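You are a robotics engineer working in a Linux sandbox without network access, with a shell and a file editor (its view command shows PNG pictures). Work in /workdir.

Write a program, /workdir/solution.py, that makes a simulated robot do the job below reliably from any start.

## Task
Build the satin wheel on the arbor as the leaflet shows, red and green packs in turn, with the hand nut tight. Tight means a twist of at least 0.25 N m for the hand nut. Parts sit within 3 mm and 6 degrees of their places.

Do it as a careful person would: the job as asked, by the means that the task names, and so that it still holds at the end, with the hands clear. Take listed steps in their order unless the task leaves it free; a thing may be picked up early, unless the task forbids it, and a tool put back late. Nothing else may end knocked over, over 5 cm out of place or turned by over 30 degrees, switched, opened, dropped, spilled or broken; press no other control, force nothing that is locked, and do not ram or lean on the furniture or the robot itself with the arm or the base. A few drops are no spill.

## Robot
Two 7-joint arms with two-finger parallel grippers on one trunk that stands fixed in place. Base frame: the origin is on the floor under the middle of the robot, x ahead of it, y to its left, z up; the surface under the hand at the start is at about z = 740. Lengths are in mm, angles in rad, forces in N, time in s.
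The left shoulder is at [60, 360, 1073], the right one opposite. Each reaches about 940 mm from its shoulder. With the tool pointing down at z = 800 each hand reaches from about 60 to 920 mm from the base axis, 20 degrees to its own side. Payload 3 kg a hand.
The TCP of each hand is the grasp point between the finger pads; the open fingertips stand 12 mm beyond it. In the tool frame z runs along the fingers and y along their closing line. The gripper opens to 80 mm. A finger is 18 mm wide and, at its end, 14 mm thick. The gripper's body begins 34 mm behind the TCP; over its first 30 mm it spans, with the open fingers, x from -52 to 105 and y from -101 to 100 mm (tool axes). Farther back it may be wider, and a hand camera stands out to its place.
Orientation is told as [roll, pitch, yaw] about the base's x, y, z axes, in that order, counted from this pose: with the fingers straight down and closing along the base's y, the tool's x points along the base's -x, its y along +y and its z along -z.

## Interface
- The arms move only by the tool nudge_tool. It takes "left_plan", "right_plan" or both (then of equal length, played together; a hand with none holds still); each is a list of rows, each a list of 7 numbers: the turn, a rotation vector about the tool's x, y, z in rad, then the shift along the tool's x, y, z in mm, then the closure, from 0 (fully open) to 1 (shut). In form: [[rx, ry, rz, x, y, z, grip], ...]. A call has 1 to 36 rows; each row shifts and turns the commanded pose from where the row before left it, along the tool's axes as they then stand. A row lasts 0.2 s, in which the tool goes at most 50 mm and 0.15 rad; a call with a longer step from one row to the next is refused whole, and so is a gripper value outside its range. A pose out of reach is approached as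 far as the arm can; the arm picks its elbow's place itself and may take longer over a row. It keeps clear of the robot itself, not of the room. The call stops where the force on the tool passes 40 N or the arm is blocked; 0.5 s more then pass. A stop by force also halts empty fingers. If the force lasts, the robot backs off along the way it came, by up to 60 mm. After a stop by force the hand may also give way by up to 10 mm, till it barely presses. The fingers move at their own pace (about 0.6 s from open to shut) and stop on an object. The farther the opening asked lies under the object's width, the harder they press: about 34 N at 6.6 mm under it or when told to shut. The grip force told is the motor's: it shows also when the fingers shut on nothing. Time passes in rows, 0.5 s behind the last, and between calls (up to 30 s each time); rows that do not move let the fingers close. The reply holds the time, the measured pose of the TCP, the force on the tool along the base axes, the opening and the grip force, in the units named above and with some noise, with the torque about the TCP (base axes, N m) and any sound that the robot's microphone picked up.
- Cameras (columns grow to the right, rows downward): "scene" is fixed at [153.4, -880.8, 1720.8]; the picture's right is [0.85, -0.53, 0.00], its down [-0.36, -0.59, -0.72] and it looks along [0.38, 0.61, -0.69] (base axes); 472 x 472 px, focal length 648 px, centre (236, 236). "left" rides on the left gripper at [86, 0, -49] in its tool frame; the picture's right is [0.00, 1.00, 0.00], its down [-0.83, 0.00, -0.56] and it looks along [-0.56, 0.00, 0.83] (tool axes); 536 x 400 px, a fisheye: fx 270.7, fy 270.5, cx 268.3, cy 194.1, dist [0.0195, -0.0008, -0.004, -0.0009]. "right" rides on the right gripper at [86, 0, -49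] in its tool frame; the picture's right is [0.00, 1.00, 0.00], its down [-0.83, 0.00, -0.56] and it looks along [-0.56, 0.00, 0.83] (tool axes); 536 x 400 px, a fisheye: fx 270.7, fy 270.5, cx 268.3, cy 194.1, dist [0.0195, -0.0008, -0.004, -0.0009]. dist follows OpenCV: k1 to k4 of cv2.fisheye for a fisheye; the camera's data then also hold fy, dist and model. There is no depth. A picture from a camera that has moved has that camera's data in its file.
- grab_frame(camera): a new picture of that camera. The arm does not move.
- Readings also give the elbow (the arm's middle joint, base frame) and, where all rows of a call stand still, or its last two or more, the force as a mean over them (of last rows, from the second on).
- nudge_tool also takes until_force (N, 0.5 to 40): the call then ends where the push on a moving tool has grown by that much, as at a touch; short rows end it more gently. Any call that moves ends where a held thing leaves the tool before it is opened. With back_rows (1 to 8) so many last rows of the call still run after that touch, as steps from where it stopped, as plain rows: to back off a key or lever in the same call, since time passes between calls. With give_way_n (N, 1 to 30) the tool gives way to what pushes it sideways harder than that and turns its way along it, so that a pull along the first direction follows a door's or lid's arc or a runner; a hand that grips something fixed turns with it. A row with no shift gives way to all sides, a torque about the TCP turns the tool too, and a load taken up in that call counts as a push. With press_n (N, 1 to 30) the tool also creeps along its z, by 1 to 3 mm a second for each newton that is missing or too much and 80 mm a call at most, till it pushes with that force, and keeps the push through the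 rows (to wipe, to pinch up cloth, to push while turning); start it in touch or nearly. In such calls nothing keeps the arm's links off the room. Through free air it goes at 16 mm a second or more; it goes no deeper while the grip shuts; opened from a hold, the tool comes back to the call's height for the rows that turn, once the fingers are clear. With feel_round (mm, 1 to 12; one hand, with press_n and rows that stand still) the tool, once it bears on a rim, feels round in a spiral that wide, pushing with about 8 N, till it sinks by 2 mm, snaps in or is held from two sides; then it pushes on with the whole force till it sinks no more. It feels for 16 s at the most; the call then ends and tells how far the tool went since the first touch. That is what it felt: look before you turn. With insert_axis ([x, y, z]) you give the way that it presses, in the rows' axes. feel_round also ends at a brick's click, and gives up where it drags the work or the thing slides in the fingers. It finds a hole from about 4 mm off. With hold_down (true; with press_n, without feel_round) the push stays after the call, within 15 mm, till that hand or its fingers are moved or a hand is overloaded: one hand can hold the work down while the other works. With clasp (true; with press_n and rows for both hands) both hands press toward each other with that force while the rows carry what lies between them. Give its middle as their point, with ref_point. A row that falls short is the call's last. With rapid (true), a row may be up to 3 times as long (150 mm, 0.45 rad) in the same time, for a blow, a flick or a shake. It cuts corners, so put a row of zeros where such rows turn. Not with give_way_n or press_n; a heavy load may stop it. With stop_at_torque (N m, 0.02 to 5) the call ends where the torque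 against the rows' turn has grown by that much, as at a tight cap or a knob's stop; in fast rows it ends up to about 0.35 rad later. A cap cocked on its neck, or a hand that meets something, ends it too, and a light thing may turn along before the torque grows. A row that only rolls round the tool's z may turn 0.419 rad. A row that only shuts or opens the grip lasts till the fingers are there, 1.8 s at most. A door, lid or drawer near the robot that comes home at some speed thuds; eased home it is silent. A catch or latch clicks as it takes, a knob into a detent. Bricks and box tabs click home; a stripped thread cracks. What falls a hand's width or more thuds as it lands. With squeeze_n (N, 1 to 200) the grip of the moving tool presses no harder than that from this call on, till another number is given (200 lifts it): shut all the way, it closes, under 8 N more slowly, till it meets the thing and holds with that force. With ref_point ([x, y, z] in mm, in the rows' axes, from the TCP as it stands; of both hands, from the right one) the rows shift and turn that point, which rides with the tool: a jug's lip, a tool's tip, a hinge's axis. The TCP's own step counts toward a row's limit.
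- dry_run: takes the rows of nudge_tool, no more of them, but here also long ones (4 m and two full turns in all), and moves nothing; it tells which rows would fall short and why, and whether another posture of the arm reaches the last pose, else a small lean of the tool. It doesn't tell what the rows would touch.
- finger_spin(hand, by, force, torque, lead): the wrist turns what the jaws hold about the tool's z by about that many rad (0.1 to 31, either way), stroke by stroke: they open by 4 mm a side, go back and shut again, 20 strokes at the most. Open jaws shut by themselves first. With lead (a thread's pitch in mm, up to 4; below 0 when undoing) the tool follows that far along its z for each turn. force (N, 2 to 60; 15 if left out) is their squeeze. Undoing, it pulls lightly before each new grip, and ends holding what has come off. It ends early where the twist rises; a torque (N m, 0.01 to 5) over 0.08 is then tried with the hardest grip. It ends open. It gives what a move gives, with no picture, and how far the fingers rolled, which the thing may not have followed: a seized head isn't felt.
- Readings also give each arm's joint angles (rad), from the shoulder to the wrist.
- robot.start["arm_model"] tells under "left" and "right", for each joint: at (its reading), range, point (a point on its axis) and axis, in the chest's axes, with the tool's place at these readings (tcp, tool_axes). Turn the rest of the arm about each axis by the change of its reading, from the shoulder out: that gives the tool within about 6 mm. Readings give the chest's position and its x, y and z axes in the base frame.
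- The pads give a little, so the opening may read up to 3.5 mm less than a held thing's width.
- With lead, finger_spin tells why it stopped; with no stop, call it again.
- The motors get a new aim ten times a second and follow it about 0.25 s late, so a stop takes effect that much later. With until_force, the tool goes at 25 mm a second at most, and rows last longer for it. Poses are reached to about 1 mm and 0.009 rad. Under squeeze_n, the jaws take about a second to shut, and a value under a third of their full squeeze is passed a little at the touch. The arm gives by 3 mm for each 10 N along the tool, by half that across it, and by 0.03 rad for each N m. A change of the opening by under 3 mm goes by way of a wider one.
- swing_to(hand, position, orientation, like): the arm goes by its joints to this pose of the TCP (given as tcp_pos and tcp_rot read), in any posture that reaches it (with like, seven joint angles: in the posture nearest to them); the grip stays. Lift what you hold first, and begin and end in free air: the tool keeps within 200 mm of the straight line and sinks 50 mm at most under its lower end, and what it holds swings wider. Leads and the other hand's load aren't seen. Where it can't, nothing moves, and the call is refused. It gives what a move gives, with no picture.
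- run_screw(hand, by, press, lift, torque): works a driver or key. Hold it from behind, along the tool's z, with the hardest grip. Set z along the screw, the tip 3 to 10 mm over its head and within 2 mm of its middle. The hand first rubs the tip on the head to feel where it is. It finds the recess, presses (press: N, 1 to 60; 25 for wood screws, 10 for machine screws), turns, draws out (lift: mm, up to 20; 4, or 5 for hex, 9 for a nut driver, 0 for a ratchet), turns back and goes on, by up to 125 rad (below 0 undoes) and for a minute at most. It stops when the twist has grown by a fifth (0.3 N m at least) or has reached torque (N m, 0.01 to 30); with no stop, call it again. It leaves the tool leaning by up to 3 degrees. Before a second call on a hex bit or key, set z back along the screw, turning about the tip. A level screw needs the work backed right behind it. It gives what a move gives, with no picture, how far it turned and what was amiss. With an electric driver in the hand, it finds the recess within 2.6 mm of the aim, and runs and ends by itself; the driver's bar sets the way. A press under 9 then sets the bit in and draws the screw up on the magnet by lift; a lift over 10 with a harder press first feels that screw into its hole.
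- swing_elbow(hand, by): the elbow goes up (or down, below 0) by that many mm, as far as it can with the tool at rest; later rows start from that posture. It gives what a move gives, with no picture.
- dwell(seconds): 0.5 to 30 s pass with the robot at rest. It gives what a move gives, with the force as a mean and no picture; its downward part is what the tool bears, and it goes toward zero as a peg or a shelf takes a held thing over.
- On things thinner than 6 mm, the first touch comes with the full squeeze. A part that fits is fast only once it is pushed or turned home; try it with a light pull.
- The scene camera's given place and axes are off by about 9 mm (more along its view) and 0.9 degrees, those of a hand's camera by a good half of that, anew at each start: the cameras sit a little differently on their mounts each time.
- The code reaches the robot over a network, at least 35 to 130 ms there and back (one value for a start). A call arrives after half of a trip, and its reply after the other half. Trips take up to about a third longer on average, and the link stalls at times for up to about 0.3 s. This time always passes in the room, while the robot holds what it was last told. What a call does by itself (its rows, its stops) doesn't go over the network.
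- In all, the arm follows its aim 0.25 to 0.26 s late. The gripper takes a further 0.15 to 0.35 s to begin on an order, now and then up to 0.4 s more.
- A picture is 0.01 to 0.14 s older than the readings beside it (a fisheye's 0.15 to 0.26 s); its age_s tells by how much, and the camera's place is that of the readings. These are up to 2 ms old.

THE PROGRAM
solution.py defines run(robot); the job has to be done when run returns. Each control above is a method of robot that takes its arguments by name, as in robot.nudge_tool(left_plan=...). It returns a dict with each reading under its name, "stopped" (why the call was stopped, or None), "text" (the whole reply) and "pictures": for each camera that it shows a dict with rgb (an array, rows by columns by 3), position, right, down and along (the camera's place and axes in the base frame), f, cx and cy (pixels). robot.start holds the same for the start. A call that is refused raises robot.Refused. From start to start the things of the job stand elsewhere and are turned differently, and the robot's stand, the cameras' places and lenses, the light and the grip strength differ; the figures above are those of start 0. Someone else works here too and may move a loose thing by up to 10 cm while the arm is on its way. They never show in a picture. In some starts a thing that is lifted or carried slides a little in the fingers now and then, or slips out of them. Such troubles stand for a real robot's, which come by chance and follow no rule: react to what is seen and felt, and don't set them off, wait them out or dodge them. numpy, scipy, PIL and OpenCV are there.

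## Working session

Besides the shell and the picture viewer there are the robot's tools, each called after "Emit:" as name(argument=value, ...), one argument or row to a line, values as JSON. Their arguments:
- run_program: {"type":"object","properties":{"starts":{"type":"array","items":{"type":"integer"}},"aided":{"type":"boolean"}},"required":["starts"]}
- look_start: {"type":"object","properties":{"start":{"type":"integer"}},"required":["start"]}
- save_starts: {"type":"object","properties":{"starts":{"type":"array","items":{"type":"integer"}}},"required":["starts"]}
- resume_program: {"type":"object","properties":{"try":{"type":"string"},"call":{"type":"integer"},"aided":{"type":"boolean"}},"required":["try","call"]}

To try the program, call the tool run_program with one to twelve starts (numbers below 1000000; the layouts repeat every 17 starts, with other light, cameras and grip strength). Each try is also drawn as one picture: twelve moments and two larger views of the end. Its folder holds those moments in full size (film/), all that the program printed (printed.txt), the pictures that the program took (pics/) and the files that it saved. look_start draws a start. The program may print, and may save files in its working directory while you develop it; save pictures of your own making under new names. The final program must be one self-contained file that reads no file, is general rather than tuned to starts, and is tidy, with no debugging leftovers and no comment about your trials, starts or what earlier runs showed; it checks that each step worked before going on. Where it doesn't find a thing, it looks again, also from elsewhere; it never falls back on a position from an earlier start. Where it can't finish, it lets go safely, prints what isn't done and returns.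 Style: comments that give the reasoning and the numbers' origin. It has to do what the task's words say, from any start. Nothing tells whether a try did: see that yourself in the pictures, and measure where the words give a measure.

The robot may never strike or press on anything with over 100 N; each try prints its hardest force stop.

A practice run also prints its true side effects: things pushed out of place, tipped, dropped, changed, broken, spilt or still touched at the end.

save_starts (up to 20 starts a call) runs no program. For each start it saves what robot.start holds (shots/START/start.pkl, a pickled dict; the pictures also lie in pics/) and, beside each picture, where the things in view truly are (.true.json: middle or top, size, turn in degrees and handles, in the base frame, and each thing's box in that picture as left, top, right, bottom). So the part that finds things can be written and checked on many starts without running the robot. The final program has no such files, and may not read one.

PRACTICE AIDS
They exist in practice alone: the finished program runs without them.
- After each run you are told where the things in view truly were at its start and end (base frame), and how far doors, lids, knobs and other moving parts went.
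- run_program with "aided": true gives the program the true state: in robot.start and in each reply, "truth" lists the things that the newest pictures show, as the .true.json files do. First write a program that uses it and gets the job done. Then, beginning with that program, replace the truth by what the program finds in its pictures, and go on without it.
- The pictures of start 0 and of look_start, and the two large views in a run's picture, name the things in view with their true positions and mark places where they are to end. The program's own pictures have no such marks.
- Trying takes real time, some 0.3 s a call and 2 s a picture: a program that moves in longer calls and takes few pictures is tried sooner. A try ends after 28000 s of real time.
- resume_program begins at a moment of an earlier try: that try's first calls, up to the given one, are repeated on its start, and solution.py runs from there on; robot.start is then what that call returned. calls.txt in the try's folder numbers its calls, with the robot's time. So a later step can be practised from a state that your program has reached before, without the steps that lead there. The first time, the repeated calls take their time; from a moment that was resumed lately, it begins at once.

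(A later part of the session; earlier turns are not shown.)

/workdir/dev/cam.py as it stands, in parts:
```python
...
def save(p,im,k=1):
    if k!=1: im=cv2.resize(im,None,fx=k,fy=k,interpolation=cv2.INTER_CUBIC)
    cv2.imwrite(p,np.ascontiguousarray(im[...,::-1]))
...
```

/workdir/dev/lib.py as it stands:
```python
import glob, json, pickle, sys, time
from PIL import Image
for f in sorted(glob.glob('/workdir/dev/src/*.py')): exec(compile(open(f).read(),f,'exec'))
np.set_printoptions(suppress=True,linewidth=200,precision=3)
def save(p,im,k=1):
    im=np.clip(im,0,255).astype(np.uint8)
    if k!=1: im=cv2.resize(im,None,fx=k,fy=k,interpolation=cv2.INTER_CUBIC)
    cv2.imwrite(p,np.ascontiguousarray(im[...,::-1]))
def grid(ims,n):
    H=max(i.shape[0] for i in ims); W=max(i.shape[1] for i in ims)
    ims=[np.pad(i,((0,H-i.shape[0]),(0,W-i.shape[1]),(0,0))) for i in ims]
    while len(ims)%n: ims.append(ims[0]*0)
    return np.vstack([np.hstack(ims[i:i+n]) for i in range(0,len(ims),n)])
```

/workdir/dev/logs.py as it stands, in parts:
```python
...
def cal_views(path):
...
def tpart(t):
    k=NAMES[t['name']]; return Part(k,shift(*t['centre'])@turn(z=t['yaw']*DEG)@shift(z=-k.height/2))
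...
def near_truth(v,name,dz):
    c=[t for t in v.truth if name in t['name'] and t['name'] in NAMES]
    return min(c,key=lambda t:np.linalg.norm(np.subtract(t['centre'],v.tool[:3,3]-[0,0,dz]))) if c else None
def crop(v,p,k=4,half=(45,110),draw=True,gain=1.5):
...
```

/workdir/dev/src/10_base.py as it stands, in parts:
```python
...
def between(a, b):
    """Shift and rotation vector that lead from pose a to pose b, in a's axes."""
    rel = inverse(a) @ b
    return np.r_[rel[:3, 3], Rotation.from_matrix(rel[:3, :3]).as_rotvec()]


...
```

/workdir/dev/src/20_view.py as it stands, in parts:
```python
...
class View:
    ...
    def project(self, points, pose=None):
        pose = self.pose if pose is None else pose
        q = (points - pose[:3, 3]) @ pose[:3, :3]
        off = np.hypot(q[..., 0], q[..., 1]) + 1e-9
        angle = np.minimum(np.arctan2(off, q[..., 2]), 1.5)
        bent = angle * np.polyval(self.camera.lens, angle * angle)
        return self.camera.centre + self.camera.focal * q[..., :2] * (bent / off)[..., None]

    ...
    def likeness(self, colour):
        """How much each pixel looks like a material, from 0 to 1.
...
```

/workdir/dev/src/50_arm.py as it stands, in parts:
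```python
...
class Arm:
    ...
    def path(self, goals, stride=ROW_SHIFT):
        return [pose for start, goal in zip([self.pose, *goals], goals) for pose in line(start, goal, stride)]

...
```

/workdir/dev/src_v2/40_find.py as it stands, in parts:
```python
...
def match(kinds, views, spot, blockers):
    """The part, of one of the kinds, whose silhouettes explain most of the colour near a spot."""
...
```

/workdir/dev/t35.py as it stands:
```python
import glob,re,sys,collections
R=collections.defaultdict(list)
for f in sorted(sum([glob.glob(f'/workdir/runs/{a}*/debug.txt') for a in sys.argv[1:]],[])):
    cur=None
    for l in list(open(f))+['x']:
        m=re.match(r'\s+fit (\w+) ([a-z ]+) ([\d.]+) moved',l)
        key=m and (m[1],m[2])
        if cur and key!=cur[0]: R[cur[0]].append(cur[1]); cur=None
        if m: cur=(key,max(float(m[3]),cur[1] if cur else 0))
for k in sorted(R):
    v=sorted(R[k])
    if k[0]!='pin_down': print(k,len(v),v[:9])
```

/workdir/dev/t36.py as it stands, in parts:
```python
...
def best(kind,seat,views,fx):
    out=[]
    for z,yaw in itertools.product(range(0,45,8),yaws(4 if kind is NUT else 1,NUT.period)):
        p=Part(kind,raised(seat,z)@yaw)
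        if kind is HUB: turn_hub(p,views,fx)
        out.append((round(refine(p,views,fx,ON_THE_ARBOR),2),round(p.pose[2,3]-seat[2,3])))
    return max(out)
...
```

Emit:
run_program(
  starts=[17,20,23,24,26,27,28,33],
  aided=true,
)

```text
start 17: the program ran to its end; ended at 731 s after 370 calls; force stops 0; side effects: none; picture: runs/018_start17/film.png
truly, at the start (base frame, mm): wheel flange middle [788.0, 372.0, 745.0], turned 78.0 degrees; wheel flange middle [709.0, 137.0, 745.0], turned 99.0 degrees; slotted hub middle [741.0, -213.0, 760.0], turned -109.0 degrees; red fleece pack middle [789.0, 257.0, 760.0], turned 108.0 degrees; red fleece pack middle [473.0, 139.0, 760.0], turned 17.0 degrees; red fleece pack middle [550.0, 36.0, 760.0], turned 14.0 degrees; red fleece pack middle [810.0, 12.0, 760.0], turned 94.0 degrees; green fleece pack middle [712.0, -127.0, 760.0], turned -38.0 degrees; green fleece pack middle [475.0, -253.0, 760.0], turned 98.0 degrees; green fleece pack middle [585.0, -177.0, 760.0], turned 3.0 degrees; green fleece pack middle [747.0, -350.0, 760.0], turned -125.0 degrees; brass collar middle [510.0, -103.0, 746.0], turned -57.0 degrees; hand nut middle [556.0, -254.0, 753.0], turned 89.0 degrees; pack rack middle [635.0, -330.0, 748.0], turned -90.0 degrees; pack rack middle [635.0, 290.0, 748.0], turned -90.0 degrees
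truly, at the end (base frame, mm): wheel flange middle [670.0, -20.0, 790.0], turned -17.0 degrees; wheel flange middle [670.0, -20.0, 840.0], turned 109.0 degrees; slotted hub middle [670.0, -20.0, 815.0], turned -89.0 degrees; red fleece pack middle [622.0, -21.0, 814.0], turned -179.0 degrees; red fleece pack middle [671.0, -67.0, 814.0], turned -89.0 degrees; red fleece pack middle [718.0, -19.0, 814.0], turned 1.0 degrees; red fleece pack middle [671.0, 28.0, 814.0], turned 88.0 degrees; green fleece pack middle [705.0, -53.0, 814.0], turned -44.0 degrees; green fleece pack middle [703.0, 15.0, 814.0], turned 46.0 degrees; green fleece pack middle [636.0, 13.0, 814.0], turned 136.0 degrees; green fleece pack middle [637.0, -54.0, 814.0], turned -134.0 degrees; brass collar middle [670.0, -20.0, 851.0], turned -58.0 degrees; hand nut middle [670.0, -20.0, 870.0], turned 57.0 degrees; pack rack middle [635.0, -330.0, 748.0], turned -90.0 degrees; pack rack middle [635.0, 290.0, 748.0], turned -90.0 degrees
The wheel is built and the hand nut is tight.
cpu 27 calls 370

start 20: the program ran to its end; ended at 955 s after 491 calls; force stops 0; side effects: none; picture: runs/018_start20/film.png
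truly, at the start (base frame, mm): wheel flange middle [545.0, 45.0, 745.0], turned -66.0 degrees; wheel flange middle [628.0, 77.0, 745.0], turned -179.0 degrees; slotted hub middle [460.0, -176.0, 760.0], turned -89.0 degrees; red fleece pack middle [812.0, 294.0, 760.0], turned -50.0 degrees; red fleece pack middle [712.0, 93.0, 760.0], turned 71.0 degrees; red fleece pack middle [737.0, 273.0, 760.0], turned 29.0 degrees; red fleece pack middle [768.0, 168.0, 760.0], turned 122.0 degrees; green fleece pack middle [797.0, -147.0, 760.0], turned -102.0 degrees; green fleece pack middle [538.0, -333.0, 760.0], turned 42.0 degrees; green fleece pack middle [634.0, -516.0, 760.0], turned -145.0 degrees; green fleece pack middle [598.0, -255.0, 760.0], turned 6.0 degrees; brass collar middle [818.0, -279.0, 746.0], turned 150.0 degrees; hand nut middle [632.0, -190.0, 753.0], turned 161.0 degrees; pack rack middle [635.0, 240.0, 748.0], turned -90.0 degrees; pack rack middle [635.0, -380.0, 748.0], turned -90.0 degrees
truly, at the end (base frame, mm): wheel flange middle [670.0, -70.0, 840.0], turned -69.0 degrees; wheel flange middle [670.0, -70.0, 790.0], turned -178.0 degrees; slotted hub middle [670.0, -70.0, 815.0], turned -88.0 degrees; red fleece pack middle [622.0, -71.0, 814.0], turned -178.0 degrees; red fleece pack middle [718.0, -69.0, 814.0], turned 2.0 degrees; red fleece pack middle [671.0, -118.0, 814.0], turned -88.0 degrees; red fleece pack middle [670.0, -22.0, 815.0], turned 88.0 degrees; green fleece pack middle [637.0, -105.0, 814.0], turned -133.0 degrees; green fleece pack middle [703.0, -35.0, 814.0], turned 47.0 degrees; green fleece pack middle [705.0, -103.0, 814.0], turned -43.0 degrees; green fleece pack middle [635.0, -37.0, 814.0], turned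 137.0 degrees; brass collar middle [670.0, -70.0, 851.0], turned 151.0 degrees; hand nut middle [670.0, -70.0, 870.0], turned 168.0 degrees; pack rack middle [635.0, -380.0, 748.0], turned -90.0 degrees
Setback: the red pack is not in the fingers.
The wheel is built and the hand nut is tight.
cpu 40 calls 491

start 23: the program ran to its end; ended at 843 s after 436 calls; force stops 0; side effects: none; picture: runs/018_start23/film.png
truly, at the start (base frame, mm): wheel flange middle [516.0, 217.0, 745.0], turned 124.0 degrees; wheel flange middle [561.0, -11.0, 745.0], turned -90.0 degrees; slotted hub middle [779.0, -33.0, 760.0], turned 167.0 degrees; red fleece pack middle [436.0, 297.0, 760.0], turned 153.0 degrees; red fleece pack middle [775.0, 224.0, 760.0], turned -37.0 degrees; red fleece pack middle [636.0, 198.0, 760.0], turned 98.0 degrees; red fleece pack middle [508.0, 411.0, 760.0], turned 89.0 degrees; green fleece pack middle [632.0, -207.0, 768.0], turned -176.0 degrees; green fleece pack middle [464.0, -188.0, 760.0], turned 20.0 degrees; green fleece pack middle [539.0, -292.0, 760.0], turned -51.0 degrees; green fleece pack middle [776.0, -159.0, 760.0], turned 92.0 degrees; brass collar middle [669.0, -71.0, 746.0], turned -126.0 degrees; hand nut middle [785.0, 110.0, 753.0], turned 67.0 degrees; pack rack middle [635.0, -230.0, 748.0], turned -90.0 degrees
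truly, at the end (base frame, mm): wheel flange middle [670.0, 80.0, 790.0], turned 149.0 degrees; wheel flange middle [670.0, 80.0, 840.0], turned -89.0 degrees; slotted hub middle [670.0, 81.0, 815.0], turned -89.0 degrees; red fleece pack middle [671.0, 33.0, 814.0], turned -89.0 degrees; red fleece pack middle [718.0, 81.0, 814.0], turned 1.0 degrees; red fleece pack middle [622.0, 80.0, 814.0], turned -179.0 degrees; red fleece pack middle [669.0, 128.0, 814.0], turned 91.0 degrees; green fleece pack middle [705.0, 48.0, 814.0], turned -44.0 degrees; green fleece pack middle [637.0, 46.0, 814.0], turned -134.0 degrees; green fleece pack middle [636.0, 114.0, 814.0], turned 136.0 degrees; green fleece pack middle [703.0, 115.0, 814.0], turned 46.0 degrees; brass collar middle [670.0, 80.0, 851.0], turned -119.0 degrees; hand nut middle [670.0, 80.0, 870.0], turned -89.0 degrees; pack rack middle [635.0, 390.0, 748.0], turned -90.0 degrees
Setback: the hub is not in the fingers.
The wheel is built and the hand nut is tight.
cpu 43 calls 436

start 24: the program ran to its end; ended at 858 s after 464 calls; force stops 0; side effects: none; picture: runs/018_start24/film.png
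truly, at the start (base frame, mm): wheel flange middle [517.0, 427.0, 745.0], turned 12.0 degrees; wheel flange middle [635.0, -87.0, 745.0], turned 84.0 degrees; slotted hub middle [755.0, 208.0, 760.0], turned -77.0 degrees; red fleece pack middle [724.0, 544.0, 760.0], turned 177.0 degrees; red fleece pack middle [554.0, 237.0, 760.0], turned 97.0 degrees; red fleece pack middle [684.0, 203.0, 760.0], turned 106.0 degrees; red fleece pack middle [472.0, 216.0, 760.0], turned 6.0 degrees; green fleece pack middle [731.0, -71.0, 760.0], turned -131.0 degrees; green fleece pack middle [844.0, -220.0, 760.0], turned 38.0 degrees; green fleece pack middle [465.0, -155.0, 760.0], turned 11.0 degrees; green fleece pack middle [426.0, -55.0, 760.0], turned 130.0 degrees; brass collar middle [525.0, 141.0, 746.0], turned 24.0 degrees; hand nut middle [509.0, -28.0, 753.0], turned 35.0 degrees; pack rack middle [635.0, 390.0, 748.0], turned -90.0 degrees; pack rack middle [635.0, -230.0, 748.0], turned -90.0 degrees
truly, at the end (base frame, mm): wheel flange middle [670.0, 80.0, 790.0], turned -77.0 degrees; wheel flange middle [670.0, 80.0, 840.0], turned 83.0 degrees; slotted hub middle [670.0, 80.0, 815.0], turned -90.0 degrees; red fleece pack middle [718.0, 80.0, 814.0], turned 0.0 degrees; red fleece pack middle [622.0, 80.0, 814.0], turned 180.0 degrees; red fleece pack middle [670.0, 128.0, 814.0], turned 90.0 degrees; red fleece pack middle [668.0, 32.0, 814.0], turned -93.0 degrees; green fleece pack middle [636.0, 46.0, 814.0], turned -135.0 degrees; green fleece pack middle [704.0, 114.0, 814.0], turned 45.0 degrees; green fleece pack middle [704.0, 47.0, 814.0], turned -45.0 degrees; green fleece pack middle [636.0, 114.0, 814.0], turned 135.0 degrees; brass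 collar middle [670.0, 80.0, 851.0], turned 27.0 degrees; hand nut middle [670.0, 80.0, 870.0], turned 1.0 degrees; pack rack middle [635.0, 390.0, 748.0], turned -90.0 degrees
Setback: the green pack has shifted in the fingers.
The wheel is built and the hand nut is tight.
cpu 35 calls 464

start 26: the program ran to its end; ended at 790 s after 379 calls; force stops 0; side effects: none; picture: runs/018_start26/film.png
truly, at the start (base frame, mm): wheel flange middle [646.0, 135.0, 745.0], turned 4.0 degrees; wheel flange middle [504.0, -105.0, 745.0], turned 14.0 degrees; slotted hub middle [815.0, 242.0, 760.0], turned 86.0 degrees; red fleece pack middle [820.0, 153.0, 760.0], turned -55.0 degrees; red fleece pack middle [712.0, 471.0, 760.0], turned 154.0 degrees; red fleece pack middle [592.0, 31.0, 760.0], turned 112.0 degrees; red fleece pack middle [561.0, 183.0, 760.0], turned -15.0 degrees; green fleece pack middle [803.0, -487.0, 760.0], turned -118.0 degrees; green fleece pack middle [728.0, 106.0, 760.0], turned -78.0 degrees; green fleece pack middle [497.0, -220.0, 760.0], turned -35.0 degrees; green fleece pack middle [573.0, -399.0, 760.0], turned -99.0 degrees; brass collar middle [723.0, -143.0, 746.0], turned 152.0 degrees; hand nut middle [616.0, -130.0, 753.0], turned -78.0 degrees; pack rack middle [685.0, 290.0, 748.0], turned -90.0 degrees; pack rack middle [685.0, -330.0, 748.0], turned -90.0 degrees
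truly, at the end (base frame, mm): wheel flange middle [720.0, -20.0, 790.0], turned 28.0 degrees; wheel flange middle [720.0, -20.0, 840.0], turned 11.0 degrees; slotted hub middle [720.0, -19.0, 815.0], turned 90.0 degrees; red fleece pack middle [768.0, -19.0, 814.0], turned 0.0 degrees; red fleece pack middle [720.0, 28.0, 814.0], turned 90.0 degrees; red fleece pack middle [672.0, -20.0, 814.0], turned -180.0 degrees; red fleece pack middle [721.0, -67.0, 814.0], turned -90.0 degrees; green fleece pack middle [686.0, 14.0, 814.0], turned 135.0 degrees; green fleece pack middle [754.0, 15.0, 814.0], turned 45.0 degrees; green fleece pack middle [754.0, -53.0, 814.0], turned -45.0 degrees; green fleece pack middle [687.0, -54.0, 814.0], turned -135.0 degrees; brass collar middle [720.0, -20.0, 851.0], turned 163.0 degrees; hand nut middle [720.0, -20.0, 870.0], turned 120.0 degrees; pack rack middle [685.0, -330.0, 748.0], turned -90.0 degrees; pack rack middle [685.0, 290.0, 748.0], turned -90.0 degrees
The wheel is built and the hand nut is tight.
cpu 30 calls 379

start 27: the program ran to its end; ended at 720 s after 334 calls; force stops 0; side effects: none; picture: runs/018_start27/film.png
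truly, at the start (base frame, mm): wheel flange middle [524.0, 217.0, 745.0], turned -20.0 degrees; wheel flange middle [626.0, -89.0, 745.0], turned -107.0 degrees; slotted hub middle [484.0, -10.0, 760.0], turned 163.0 degrees; red fleece pack middle [823.0, 156.0, 760.0], turned -1.0 degrees; red fleece pack middle [717.0, 318.0, 760.0], turned -108.0 degrees; red fleece pack middle [571.0, 452.0, 760.0], turned 174.0 degrees; red fleece pack middle [722.0, 222.0, 760.0], turned -82.0 degrees; green fleece pack middle [566.0, -427.0, 760.0], turned -93.0 degrees; green fleece pack middle [432.0, -86.0, 760.0], turned -29.0 degrees; green fleece pack middle [638.0, -303.0, 768.0], turned 137.0 degrees; green fleece pack middle [732.0, -431.0, 760.0], turned 143.0 degrees; brass collar middle [733.0, -96.0, 746.0], turned 83.0 degrees; hand nut middle [811.0, -341.0, 753.0], turned -30.0 degrees; pack rack middle [649.0, -243.0, 748.0], turned -64.0 degrees; pack rack middle [635.0, 340.0, 748.0], turned -90.0 degrees
truly, at the end (base frame, mm): wheel flange middle [670.0, 30.0, 790.0], turned -19.0 degrees; wheel flange middle [670.0, 30.0, 840.0], turned -105.0 degrees; slotted hub middle [670.0, 30.0, 815.0], turned 180.0 degrees; red fleece pack middle [622.0, 31.0, 814.0], turned 180.0 degrees; red fleece pack middle [718.0, 30.0, 814.0], turned 0.0 degrees; red fleece pack middle [670.0, 78.0, 814.0], turned 90.0 degrees; red fleece pack middle [670.0, -17.0, 814.0], turned -90.0 degrees; green fleece pack middle [704.0, -4.0, 814.0], turned -45.0 degrees; green fleece pack middle [636.0, -3.0, 814.0], turned -135.0 degrees; green fleece pack middle [637.0, 65.0, 814.0], turned 135.0 degrees; green fleece pack middle [704.0, 64.0, 814.0], turned 45.0 degrees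; brass collar middle [670.0, 31.0, 851.0], turned 74.0 degrees; hand nut middle [670.0, 30.0, 870.0], turned -105.0 degrees; pack rack middle [635.0, 340.0, 748.0], turned -90.0 degrees
The wheel is built and the hand nut is tight.
cpu 27 calls 334

start 28: the program ran to its end; ended at 993 s after 505 calls; force stops 0; side effects: none; picture: runs/018_start28/film.png
truly, at the start (base frame, mm): wheel flange middle [434.0, 81.0, 745.0], turned -179.0 degrees; wheel flange middle [763.0, -283.0, 745.0], turned -166.0 degrees; slotted hub middle [538.0, -76.0, 760.0], turned -126.0 degrees; red fleece pack middle [508.0, 131.0, 760.0], turned -134.0 degrees; red fleece pack middle [783.0, 57.0, 760.0], turned -58.0 degrees; red fleece pack middle [535.0, 315.0, 760.0], turned -140.0 degrees; red fleece pack middle [626.0, 73.0, 760.0], turned 130.0 degrees; green fleece pack middle [710.0, -396.0, 760.0], turned 108.0 degrees; green fleece pack middle [763.0, -371.0, 760.0], turned 86.0 degrees; green fleece pack middle [783.0, -147.0, 760.0], turned 58.0 degrees; green fleece pack middle [524.0, -402.0, 760.0], turned -124.0 degrees; brass collar middle [774.0, -68.0, 746.0], turned -1.0 degrees; hand nut middle [570.0, -190.0, 753.0], turned -151.0 degrees; pack rack middle [635.0, 240.0, 748.0], turned -90.0 degrees; pack rack middle [635.0, -380.0, 748.0], turned -90.0 degrees
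truly, at the end (base frame, mm): wheel flange middle [670.0, -70.0, 790.0], turned -179.0 degrees; wheel flange middle [670.0, -70.0, 840.0], turned -172.0 degrees; slotted hub middle [670.0, -70.0, 815.0], turned -136.0 degrees; red fleece pack middle [622.0, -70.0, 814.0], turned 179.0 degrees; red fleece pack middle [718.0, -71.0, 814.0], turned -1.0 degrees; red fleece pack middle [670.0, -118.0, 814.0], turned -91.0 degrees; red fleece pack middle [671.0, -23.0, 814.0], turned 89.0 degrees; green fleece pack middle [704.0, -105.0, 814.0], turned -46.0 degrees; green fleece pack middle [637.0, -36.0, 814.0], turned 134.0 degrees; green fleece pack middle [636.0, -104.0, 814.0], turned -136.0 degrees; brass collar middle [670.0, -70.0, 851.0], turned 88.0 degrees; hand nut middle [670.0, -70.0, 870.0], turned 41.0 degrees; pack rack middle [635.0, -380.0, 748.0], turned -90.0 degrees; pack rack middle [635.0, 240.0, 748.0], turned -90.0 degrees
Setback: the flange is not in the fingers.
The wheel is built and the hand nut is tight.
cpu 36 calls 505

start 33: the program ran to its end; ended at 879 s after 454 calls; force stops 0; side effects: none; picture: runs/018_start33/film.png
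truly, at the start (base frame, mm): wheel flange middle [464.0, 405.0, 745.0], turned 76.0 degrees; wheel flange middle [494.0, -163.0, 745.0], turned -53.0 degrees; slotted hub middle [684.0, 167.0, 760.0], turned 141.0 degrees; red fleece pack middle [578.0, 151.0, 760.0], turned 4.0 degrees; red fleece pack middle [747.0, 256.0, 760.0], turned -97.0 degrees; red fleece pack middle [763.0, 344.0, 760.0], turned -124.0 degrees; red fleece pack middle [470.0, 82.0, 760.0], turned -96.0 degrees; green fleece pack middle [765.0, -113.0, 760.0], turned 13.0 degrees; green fleece pack middle [574.0, -23.0, 760.0], turned -109.0 degrees; green fleece pack middle [462.0, -327.0, 760.0], turned 105.0 degrees; green fleece pack middle [764.0, -188.0, 760.0], turned 155.0 degrees; brass collar middle [782.0, 82.0, 746.0], turned 36.0 degrees; hand nut middle [789.0, -38.0, 753.0], turned -104.0 degrees; pack rack middle [635.0, -280.0, 748.0], turned -90.0 degrees; pack rack middle [635.0, 340.0, 748.0], turned -90.0 degrees
truly, at the end (base frame, mm): wheel flange middle [670.0, 30.0, 840.0], turned 79.0 degrees; wheel flange middle [670.0, 30.0, 790.0], turned -13.0 degrees; slotted hub middle [670.0, 30.0, 815.0], turned 134.0 degrees; red fleece pack middle [671.0, 78.0, 814.0], turned 89.0 degrees; red fleece pack middle [718.0, 29.0, 814.0], turned -1.0 degrees; red fleece pack middle [622.0, 31.0, 814.0], turned 179.0 degrees; red fleece pack middle [670.0, -18.0, 814.0], turned -88.0 degrees; green fleece pack middle [704.0, 63.0, 814.0], turned 44.0 degrees; green fleece pack middle [635.0, -3.0, 814.0], turned -136.0 degrees; green fleece pack middle [637.0, 65.0, 814.0], turned 134.0 degrees; green fleece pack middle [703.0, -5.0, 814.0], turned -46.0 degrees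; brass collar middle [670.0, 30.0, 851.0], turned 28.0 degrees; hand nut middle [670.0, 30.0, 870.0], turned -91.0 degrees; pack rack middle [635.0, 340.0, 748.0], turned -90.0 degrees; pack rack middle [635.0, -280.0, 748.0], turned -90.0 degrees
Setback: the brass collar is not in the fingers.
The wheel is built and the hand nut is tight.
cpu 41 calls 454
```

```bash
cd /workdir; for d in runs/018_start*; do grep "finge" $d/debug.txt | grep -v SETB | tail -1 | sed 's/.*torque.: 0.4}//' | cut -c1-260; done; grep -B18 SETBACK runs/018_start24/debug.txt | sed 's/"[a-z]* joints allow[^"]*"//' | cut -c1-190; python3 dev/t35.py 018
```

```text
 ['fingers rolled: 4.206', 'strokes: 4', 'stopped: the twist at the wrist rose to the torque asked for']
 ['fingers rolled: 4.555', 'strokes: 4', 'stopped: the twist at the wrist rose to the torque asked for']
 ['fingers rolled: 4.555', 'strokes: 4', 'stopped: the twist at the wrist rose to the torque asked for']
 ['fingers rolled: 4.538', 'strokes: 4', 'stopped: the twist at the wrist rose to the torque asked for']
 ['fingers rolled: 6.475', 'strokes: 5', 'stopped: the twist at the wrist rose to the torque asked for']
 ['fingers rolled: 4.643', 'strokes: 4', 'stopped: the twist at the wrist rose to the torque asked for']
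 ['fingers rolled: 6.789', 'strokes: 5', 'stopped: the twist at the wrist rose to the torque asked for']
 ['fingers rolled: 4.555', 'strokes: 4', 'stopped: the twist at the wrist rose to the torque asked for']
288 nudge r 442.5 15 [709.2, 121.8, 903.4] [0.002, -0.209, 0.829] F [-0.8, 0.6, -0.5] w 15.8  []
289 look right
   fit check_load green pack 0.4 moved [-0.3  0.  -0.1 -0.  -1.1 -0. ] [703.6 115.8 888.1] yaw 47.5 lean 1.0 ERR [-0.4 -1.2  0.1] dyaw 0.5 tilt 0
   fit check_load green pack 0.4 moved [-1.4 -0.   0.4 -0.2 -0.5 -0.1] [703.  115.2 888.6] yaw 47.4 lean 0.4 ERR [-1.  -1.8  0.6] dyaw 0.4 tilt 0
   fit check_load green pack 0.2 moved [-0.9  0.1  2.   0.2  1.9 -0.1] [702.6 114.7 891.5] yaw 47.4 lean 10.6 ERR [-1.4 -2.3  3.5] dyaw 0.4 tilt 0
   fit check_load green pack 0.35 moved [-5.  -0.  -0.2 -0.2  3.6 -0. ] [703.2 115.3 886.5] yaw 47.5 lean 4.8 ERR [-0.8 -1.7 -1.5] dyaw 0.5 tilt 0
   fit check_load green pack 0.0 moved [ 3.1  0.1  1.5  0.3 -3.3 -0.1] [702.8 114.9 891.9] yaw 47.4 lean 14.0 ERR [-1.2 -2.1  3.9] dyaw 0.4 tilt 0
   fit check_load green pack 0.35 moved [-9.  -0.  -0.3 -0.3  6.7 -0. ] [703.  115.2 884.3] yaw 47.5 lean 10.3 ERR [-1.  -1.8 -3.7] dyaw 0.5 tilt 0
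   fit check_load green pack 0.35 moved [-1.2 -0.1  3.3 -0.3 -4.9 -0.1] [702.8 114.9 886.6] yaw 47.4 lean 4.7 ERR [-1.2 -2.1 -1.4] dyaw 0.4 tilt 0
   fit check_load green pack 0.35 moved [ 2.  -0.   4.2 -0.2 -9.  -0.1] [703.  115.1 888.7] yaw 47.4 lean 0.3 ERR [-1.  -1.9  0.7] dyaw 0.4 tilt 0
   fit check_load green pack 0.35 moved [-3.9 -0.   2.6 -0.3 -1.9 -0. ] [703.  115.2 884.3] yaw 47.5 lean 10.3 ERR [-1.  -1.8 -3.7] dyaw 0.5 tilt 0
   fit check_load green pack 0.0 moved [ 2.8  0.1  1.9  0.3 -8.3 -0.1] [702.3 114.4 887.8] yaw 47.4 lean 9.0 ERR [-1.7 -2.6 -0.2] dyaw 0.4 tilt 0
   fit check_load green pack 0.32 moved [-7.3  0.   3.  -0.4  2.9  0.1] [703.2 115.6 882.8] yaw 47.6 lean 14.2 ERR [-0.8 -1.4 -5.2] dyaw 0.6 tilt 0
   fit check_load green pack 0.0 moved [-2.5 -0.   2.5 -0.2 -2.3 -0. ] [703.2 115.4 881. ] yaw 47.5 lean 2.2 ERR [-0.8 -1.6 -7. ] dyaw 0.5 tilt 0
   fit check_load green pack 0.0 moved [  1.1  -0.    5.4  -0.2 -11.1  -0.1] [702.7 114.8 885.1] yaw 47.4 lean 2.4 ERR [-1.3 -2.2 -2.9] dyaw 0.4 tilt 0
   fit check_load green pack 0.0 moved [-3.8 -0.   3.  -0.1 -2.2 -0.1] [703.7 115.9 879.8] yaw 47.4 lean 10.7 ERR [-0.3 -1.1 -8.2] dyaw 0.4 tilt 0
   fit check_load green pack 0.0 moved [ 0.7  0.1  5.1  0.2 -8.  -0.1] [702.3 114.4 886.6] yaw 47.4 lean 9.4 ERR [-1.7 -2.6 -1.4] dyaw 0.4 tilt 0
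   fit check_load green pack 0.33 moved [-5.1 -0.1  6.2 -0.2 -1.1 -0.2] [704.  116.1 881.2] yaw 47.2 lean 18.1 ERR [-0.  -0.9 -6.8] dyaw 0.2 tilt 0
SETBACK the green pack has shifted in the fingers ['run', 'build', 'advance', 'carry_out', 'mount']
('check_load', 'brass collar') 9 [0.88, 0.97, 0.97, 0.97, 1.0, 1.0, 1.0, 1.0, 1.0]
('check_load', 'flange') 16 [0.77, 0.84, 0.86, 0.88, 0.88, 0.89, 0.89, 0.9, 0.9]
('check_load', 'green pack') 40 [0.39, 0.4, 0.55, 0.88, 0.89, 0.9, 0.9, 0.91, 0.92]
('check_load', 'hand nut') 11 [0.92, 0.96, 0.96, 0.98, 0.98, 0.98, 0.98, 0.98, 1.0]
('check_load', 'hub') 8 [0.95, 0.95, 0.97, 0.97, 0.97, 0.97, 0.98, 0.98]
('check_load', 'red pack') 39 [0.86, 0.88, 0.9, 0.9, 0.92, 0.93, 0.94, 0.94, 0.95]
('find_on_arbor', 'brass collar') 8 [0.85, 0.86, 0.88, 0.91, 0.91, 0.91, 0.91, 0.94]
('find_on_arbor', 'flange') 18 [0.08, 0.1, 0.52, 0.68, 0.74, 0.77, 0.79, 0.8, 0.8]
('find_on_arbor', 'green pack') 33 [0.0, 0.96, 0.97, 0.97, 0.97, 0.98, 0.98, 0.98, 0.98]
('find_on_arbor', 'hand nut') 8 [0.69, 0.7, 0.71, 0.72, 0.73, 0.74, 0.74, 0.75]
('find_on_arbor', 'hub') 9 [0.48, 0.94, 0.95, 0.95, 0.97, 0.97, 0.98, 0.98, 0.99]
('find_on_arbor', 'red pack') 33 [0.01, 0.91, 0.92, 0.97, 0.98, 0.98, 0.98, 0.98, 0.98]
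('look_at', 'brass collar') 11 [0.89, 0.95, 0.97, 0.98, 0.98, 0.98, 1.0, 1.0, 1.0]
('look_at', 'flange') 17 [0.89, 0.97, 0.99, 0.99, 1.0, 1.0, 1.0, 1.0, 1.0]
('look_at', 'green pack') 45 [0.95, 0.96, 0.97, 0.97, 0.97, 0.97, 0.97, 0.97, 0.97]
('look_at', 'hand nut') 14 [0.81, 0.88, 0.9, 0.94, 0.98, 0.98, 0.99, 1.0, 1.0]
('look_at', 'hub') 9 [0.95, 0.97, 0.97, 0.98, 0.98, 0.99, 0.99, 0.99, 0.99]
('look_at', 'red pack') 47 [0.95, 0.96, 0.97, 0.97, 0.97, 0.97, 0.97, 0.97, 0.97]
('read_wheel', 'hub') 139 [0.87, 0.88, 0.88, 0.94, 0.94, 0.94, 0.95, 0.96, 0.96]
```

View /workdir/runs/018_start24/film.png

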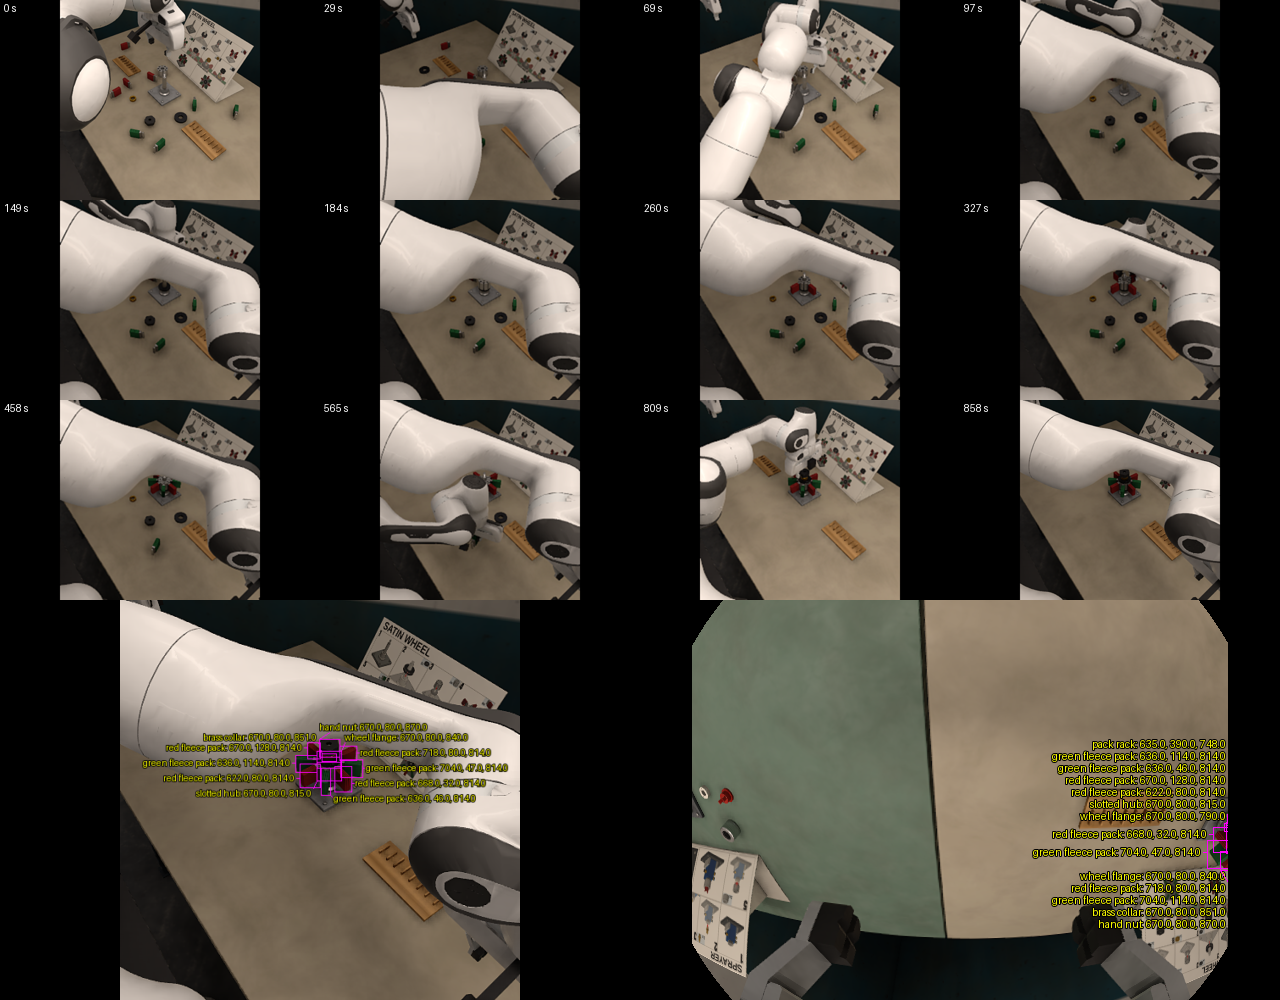

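```bash
cd /workdir && cat > dev/t40.py <<'E'
exec(open('/workdir/dev/logs.py').read())
import re,os
ims=[]
for f in sorted(glob.glob('runs/01[2378]*/debug.txt')):
    n=0; best={}
    for l in open(f):
        w=l.split()
        if len(w)>1 and w[1]=='look': n=int(w[0])
        m=re.match(r'\s+fit check_load (\w+) pack ([\d.]+)',l)
        if m: best[n]=(max(best.get(n,(0,))[0],float(m[2])),m[1])
    low={n:s for n,s in best.items() if s[0]<0.8}; run=f[:-10]
    if low and os.path.exists(run+'/rec.pkl'):
        V,arms,arbor,_=cal_views(run)
        for n,(s,c) in low.items():
            v=[v for v in V if v.n==n][0]; t=near_truth(v,c,10); p=tpart(t); print(run,n,s,c,t['tilt'],between(v.tool,p.pose).round(1))
            ims.append(crop(v,p,3,(45,110),draw=t['tilt']<3)); cc=v.project(p.middle); x0,y0=int(cc[0]-45),min(max(0,int(cc[1]-110)),180)
            L=v.likeness(c)[y0:y0+220,x0:x0+90]; ims.append(cv2.resize(np.dstack([L*255]*3).astype(np.uint8),None,fx=3,fy=3))
save('/tmp/c.png',grid(ims,6))
E
python3 dev/t40.py
```

```text
runs/012_start1 266 0.6 red 0 [16.4  0.  31.5 -0.  -2.7  0. ]
runs/012_start1 401 0.25 green 1 [18.8  0.  31.   0.  -2.7  0. ]
runs/017_start8 250 0.75 red 1 [10.5 -0.2 27.9 -0.   3.1  0. ]
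runs/018_start24 289 0.4 green 0 [14.1  0.5 32.7  0.  -2.9 -0. ]
runs/018_start24 292 0.39 green 0 [14.4 -0.3 31.9  0.  -2.9  0. ]
runs/018_start26 292 0.55 green 0 [21.5 -0.1 23.9  0.  -2.7  0. ]
```

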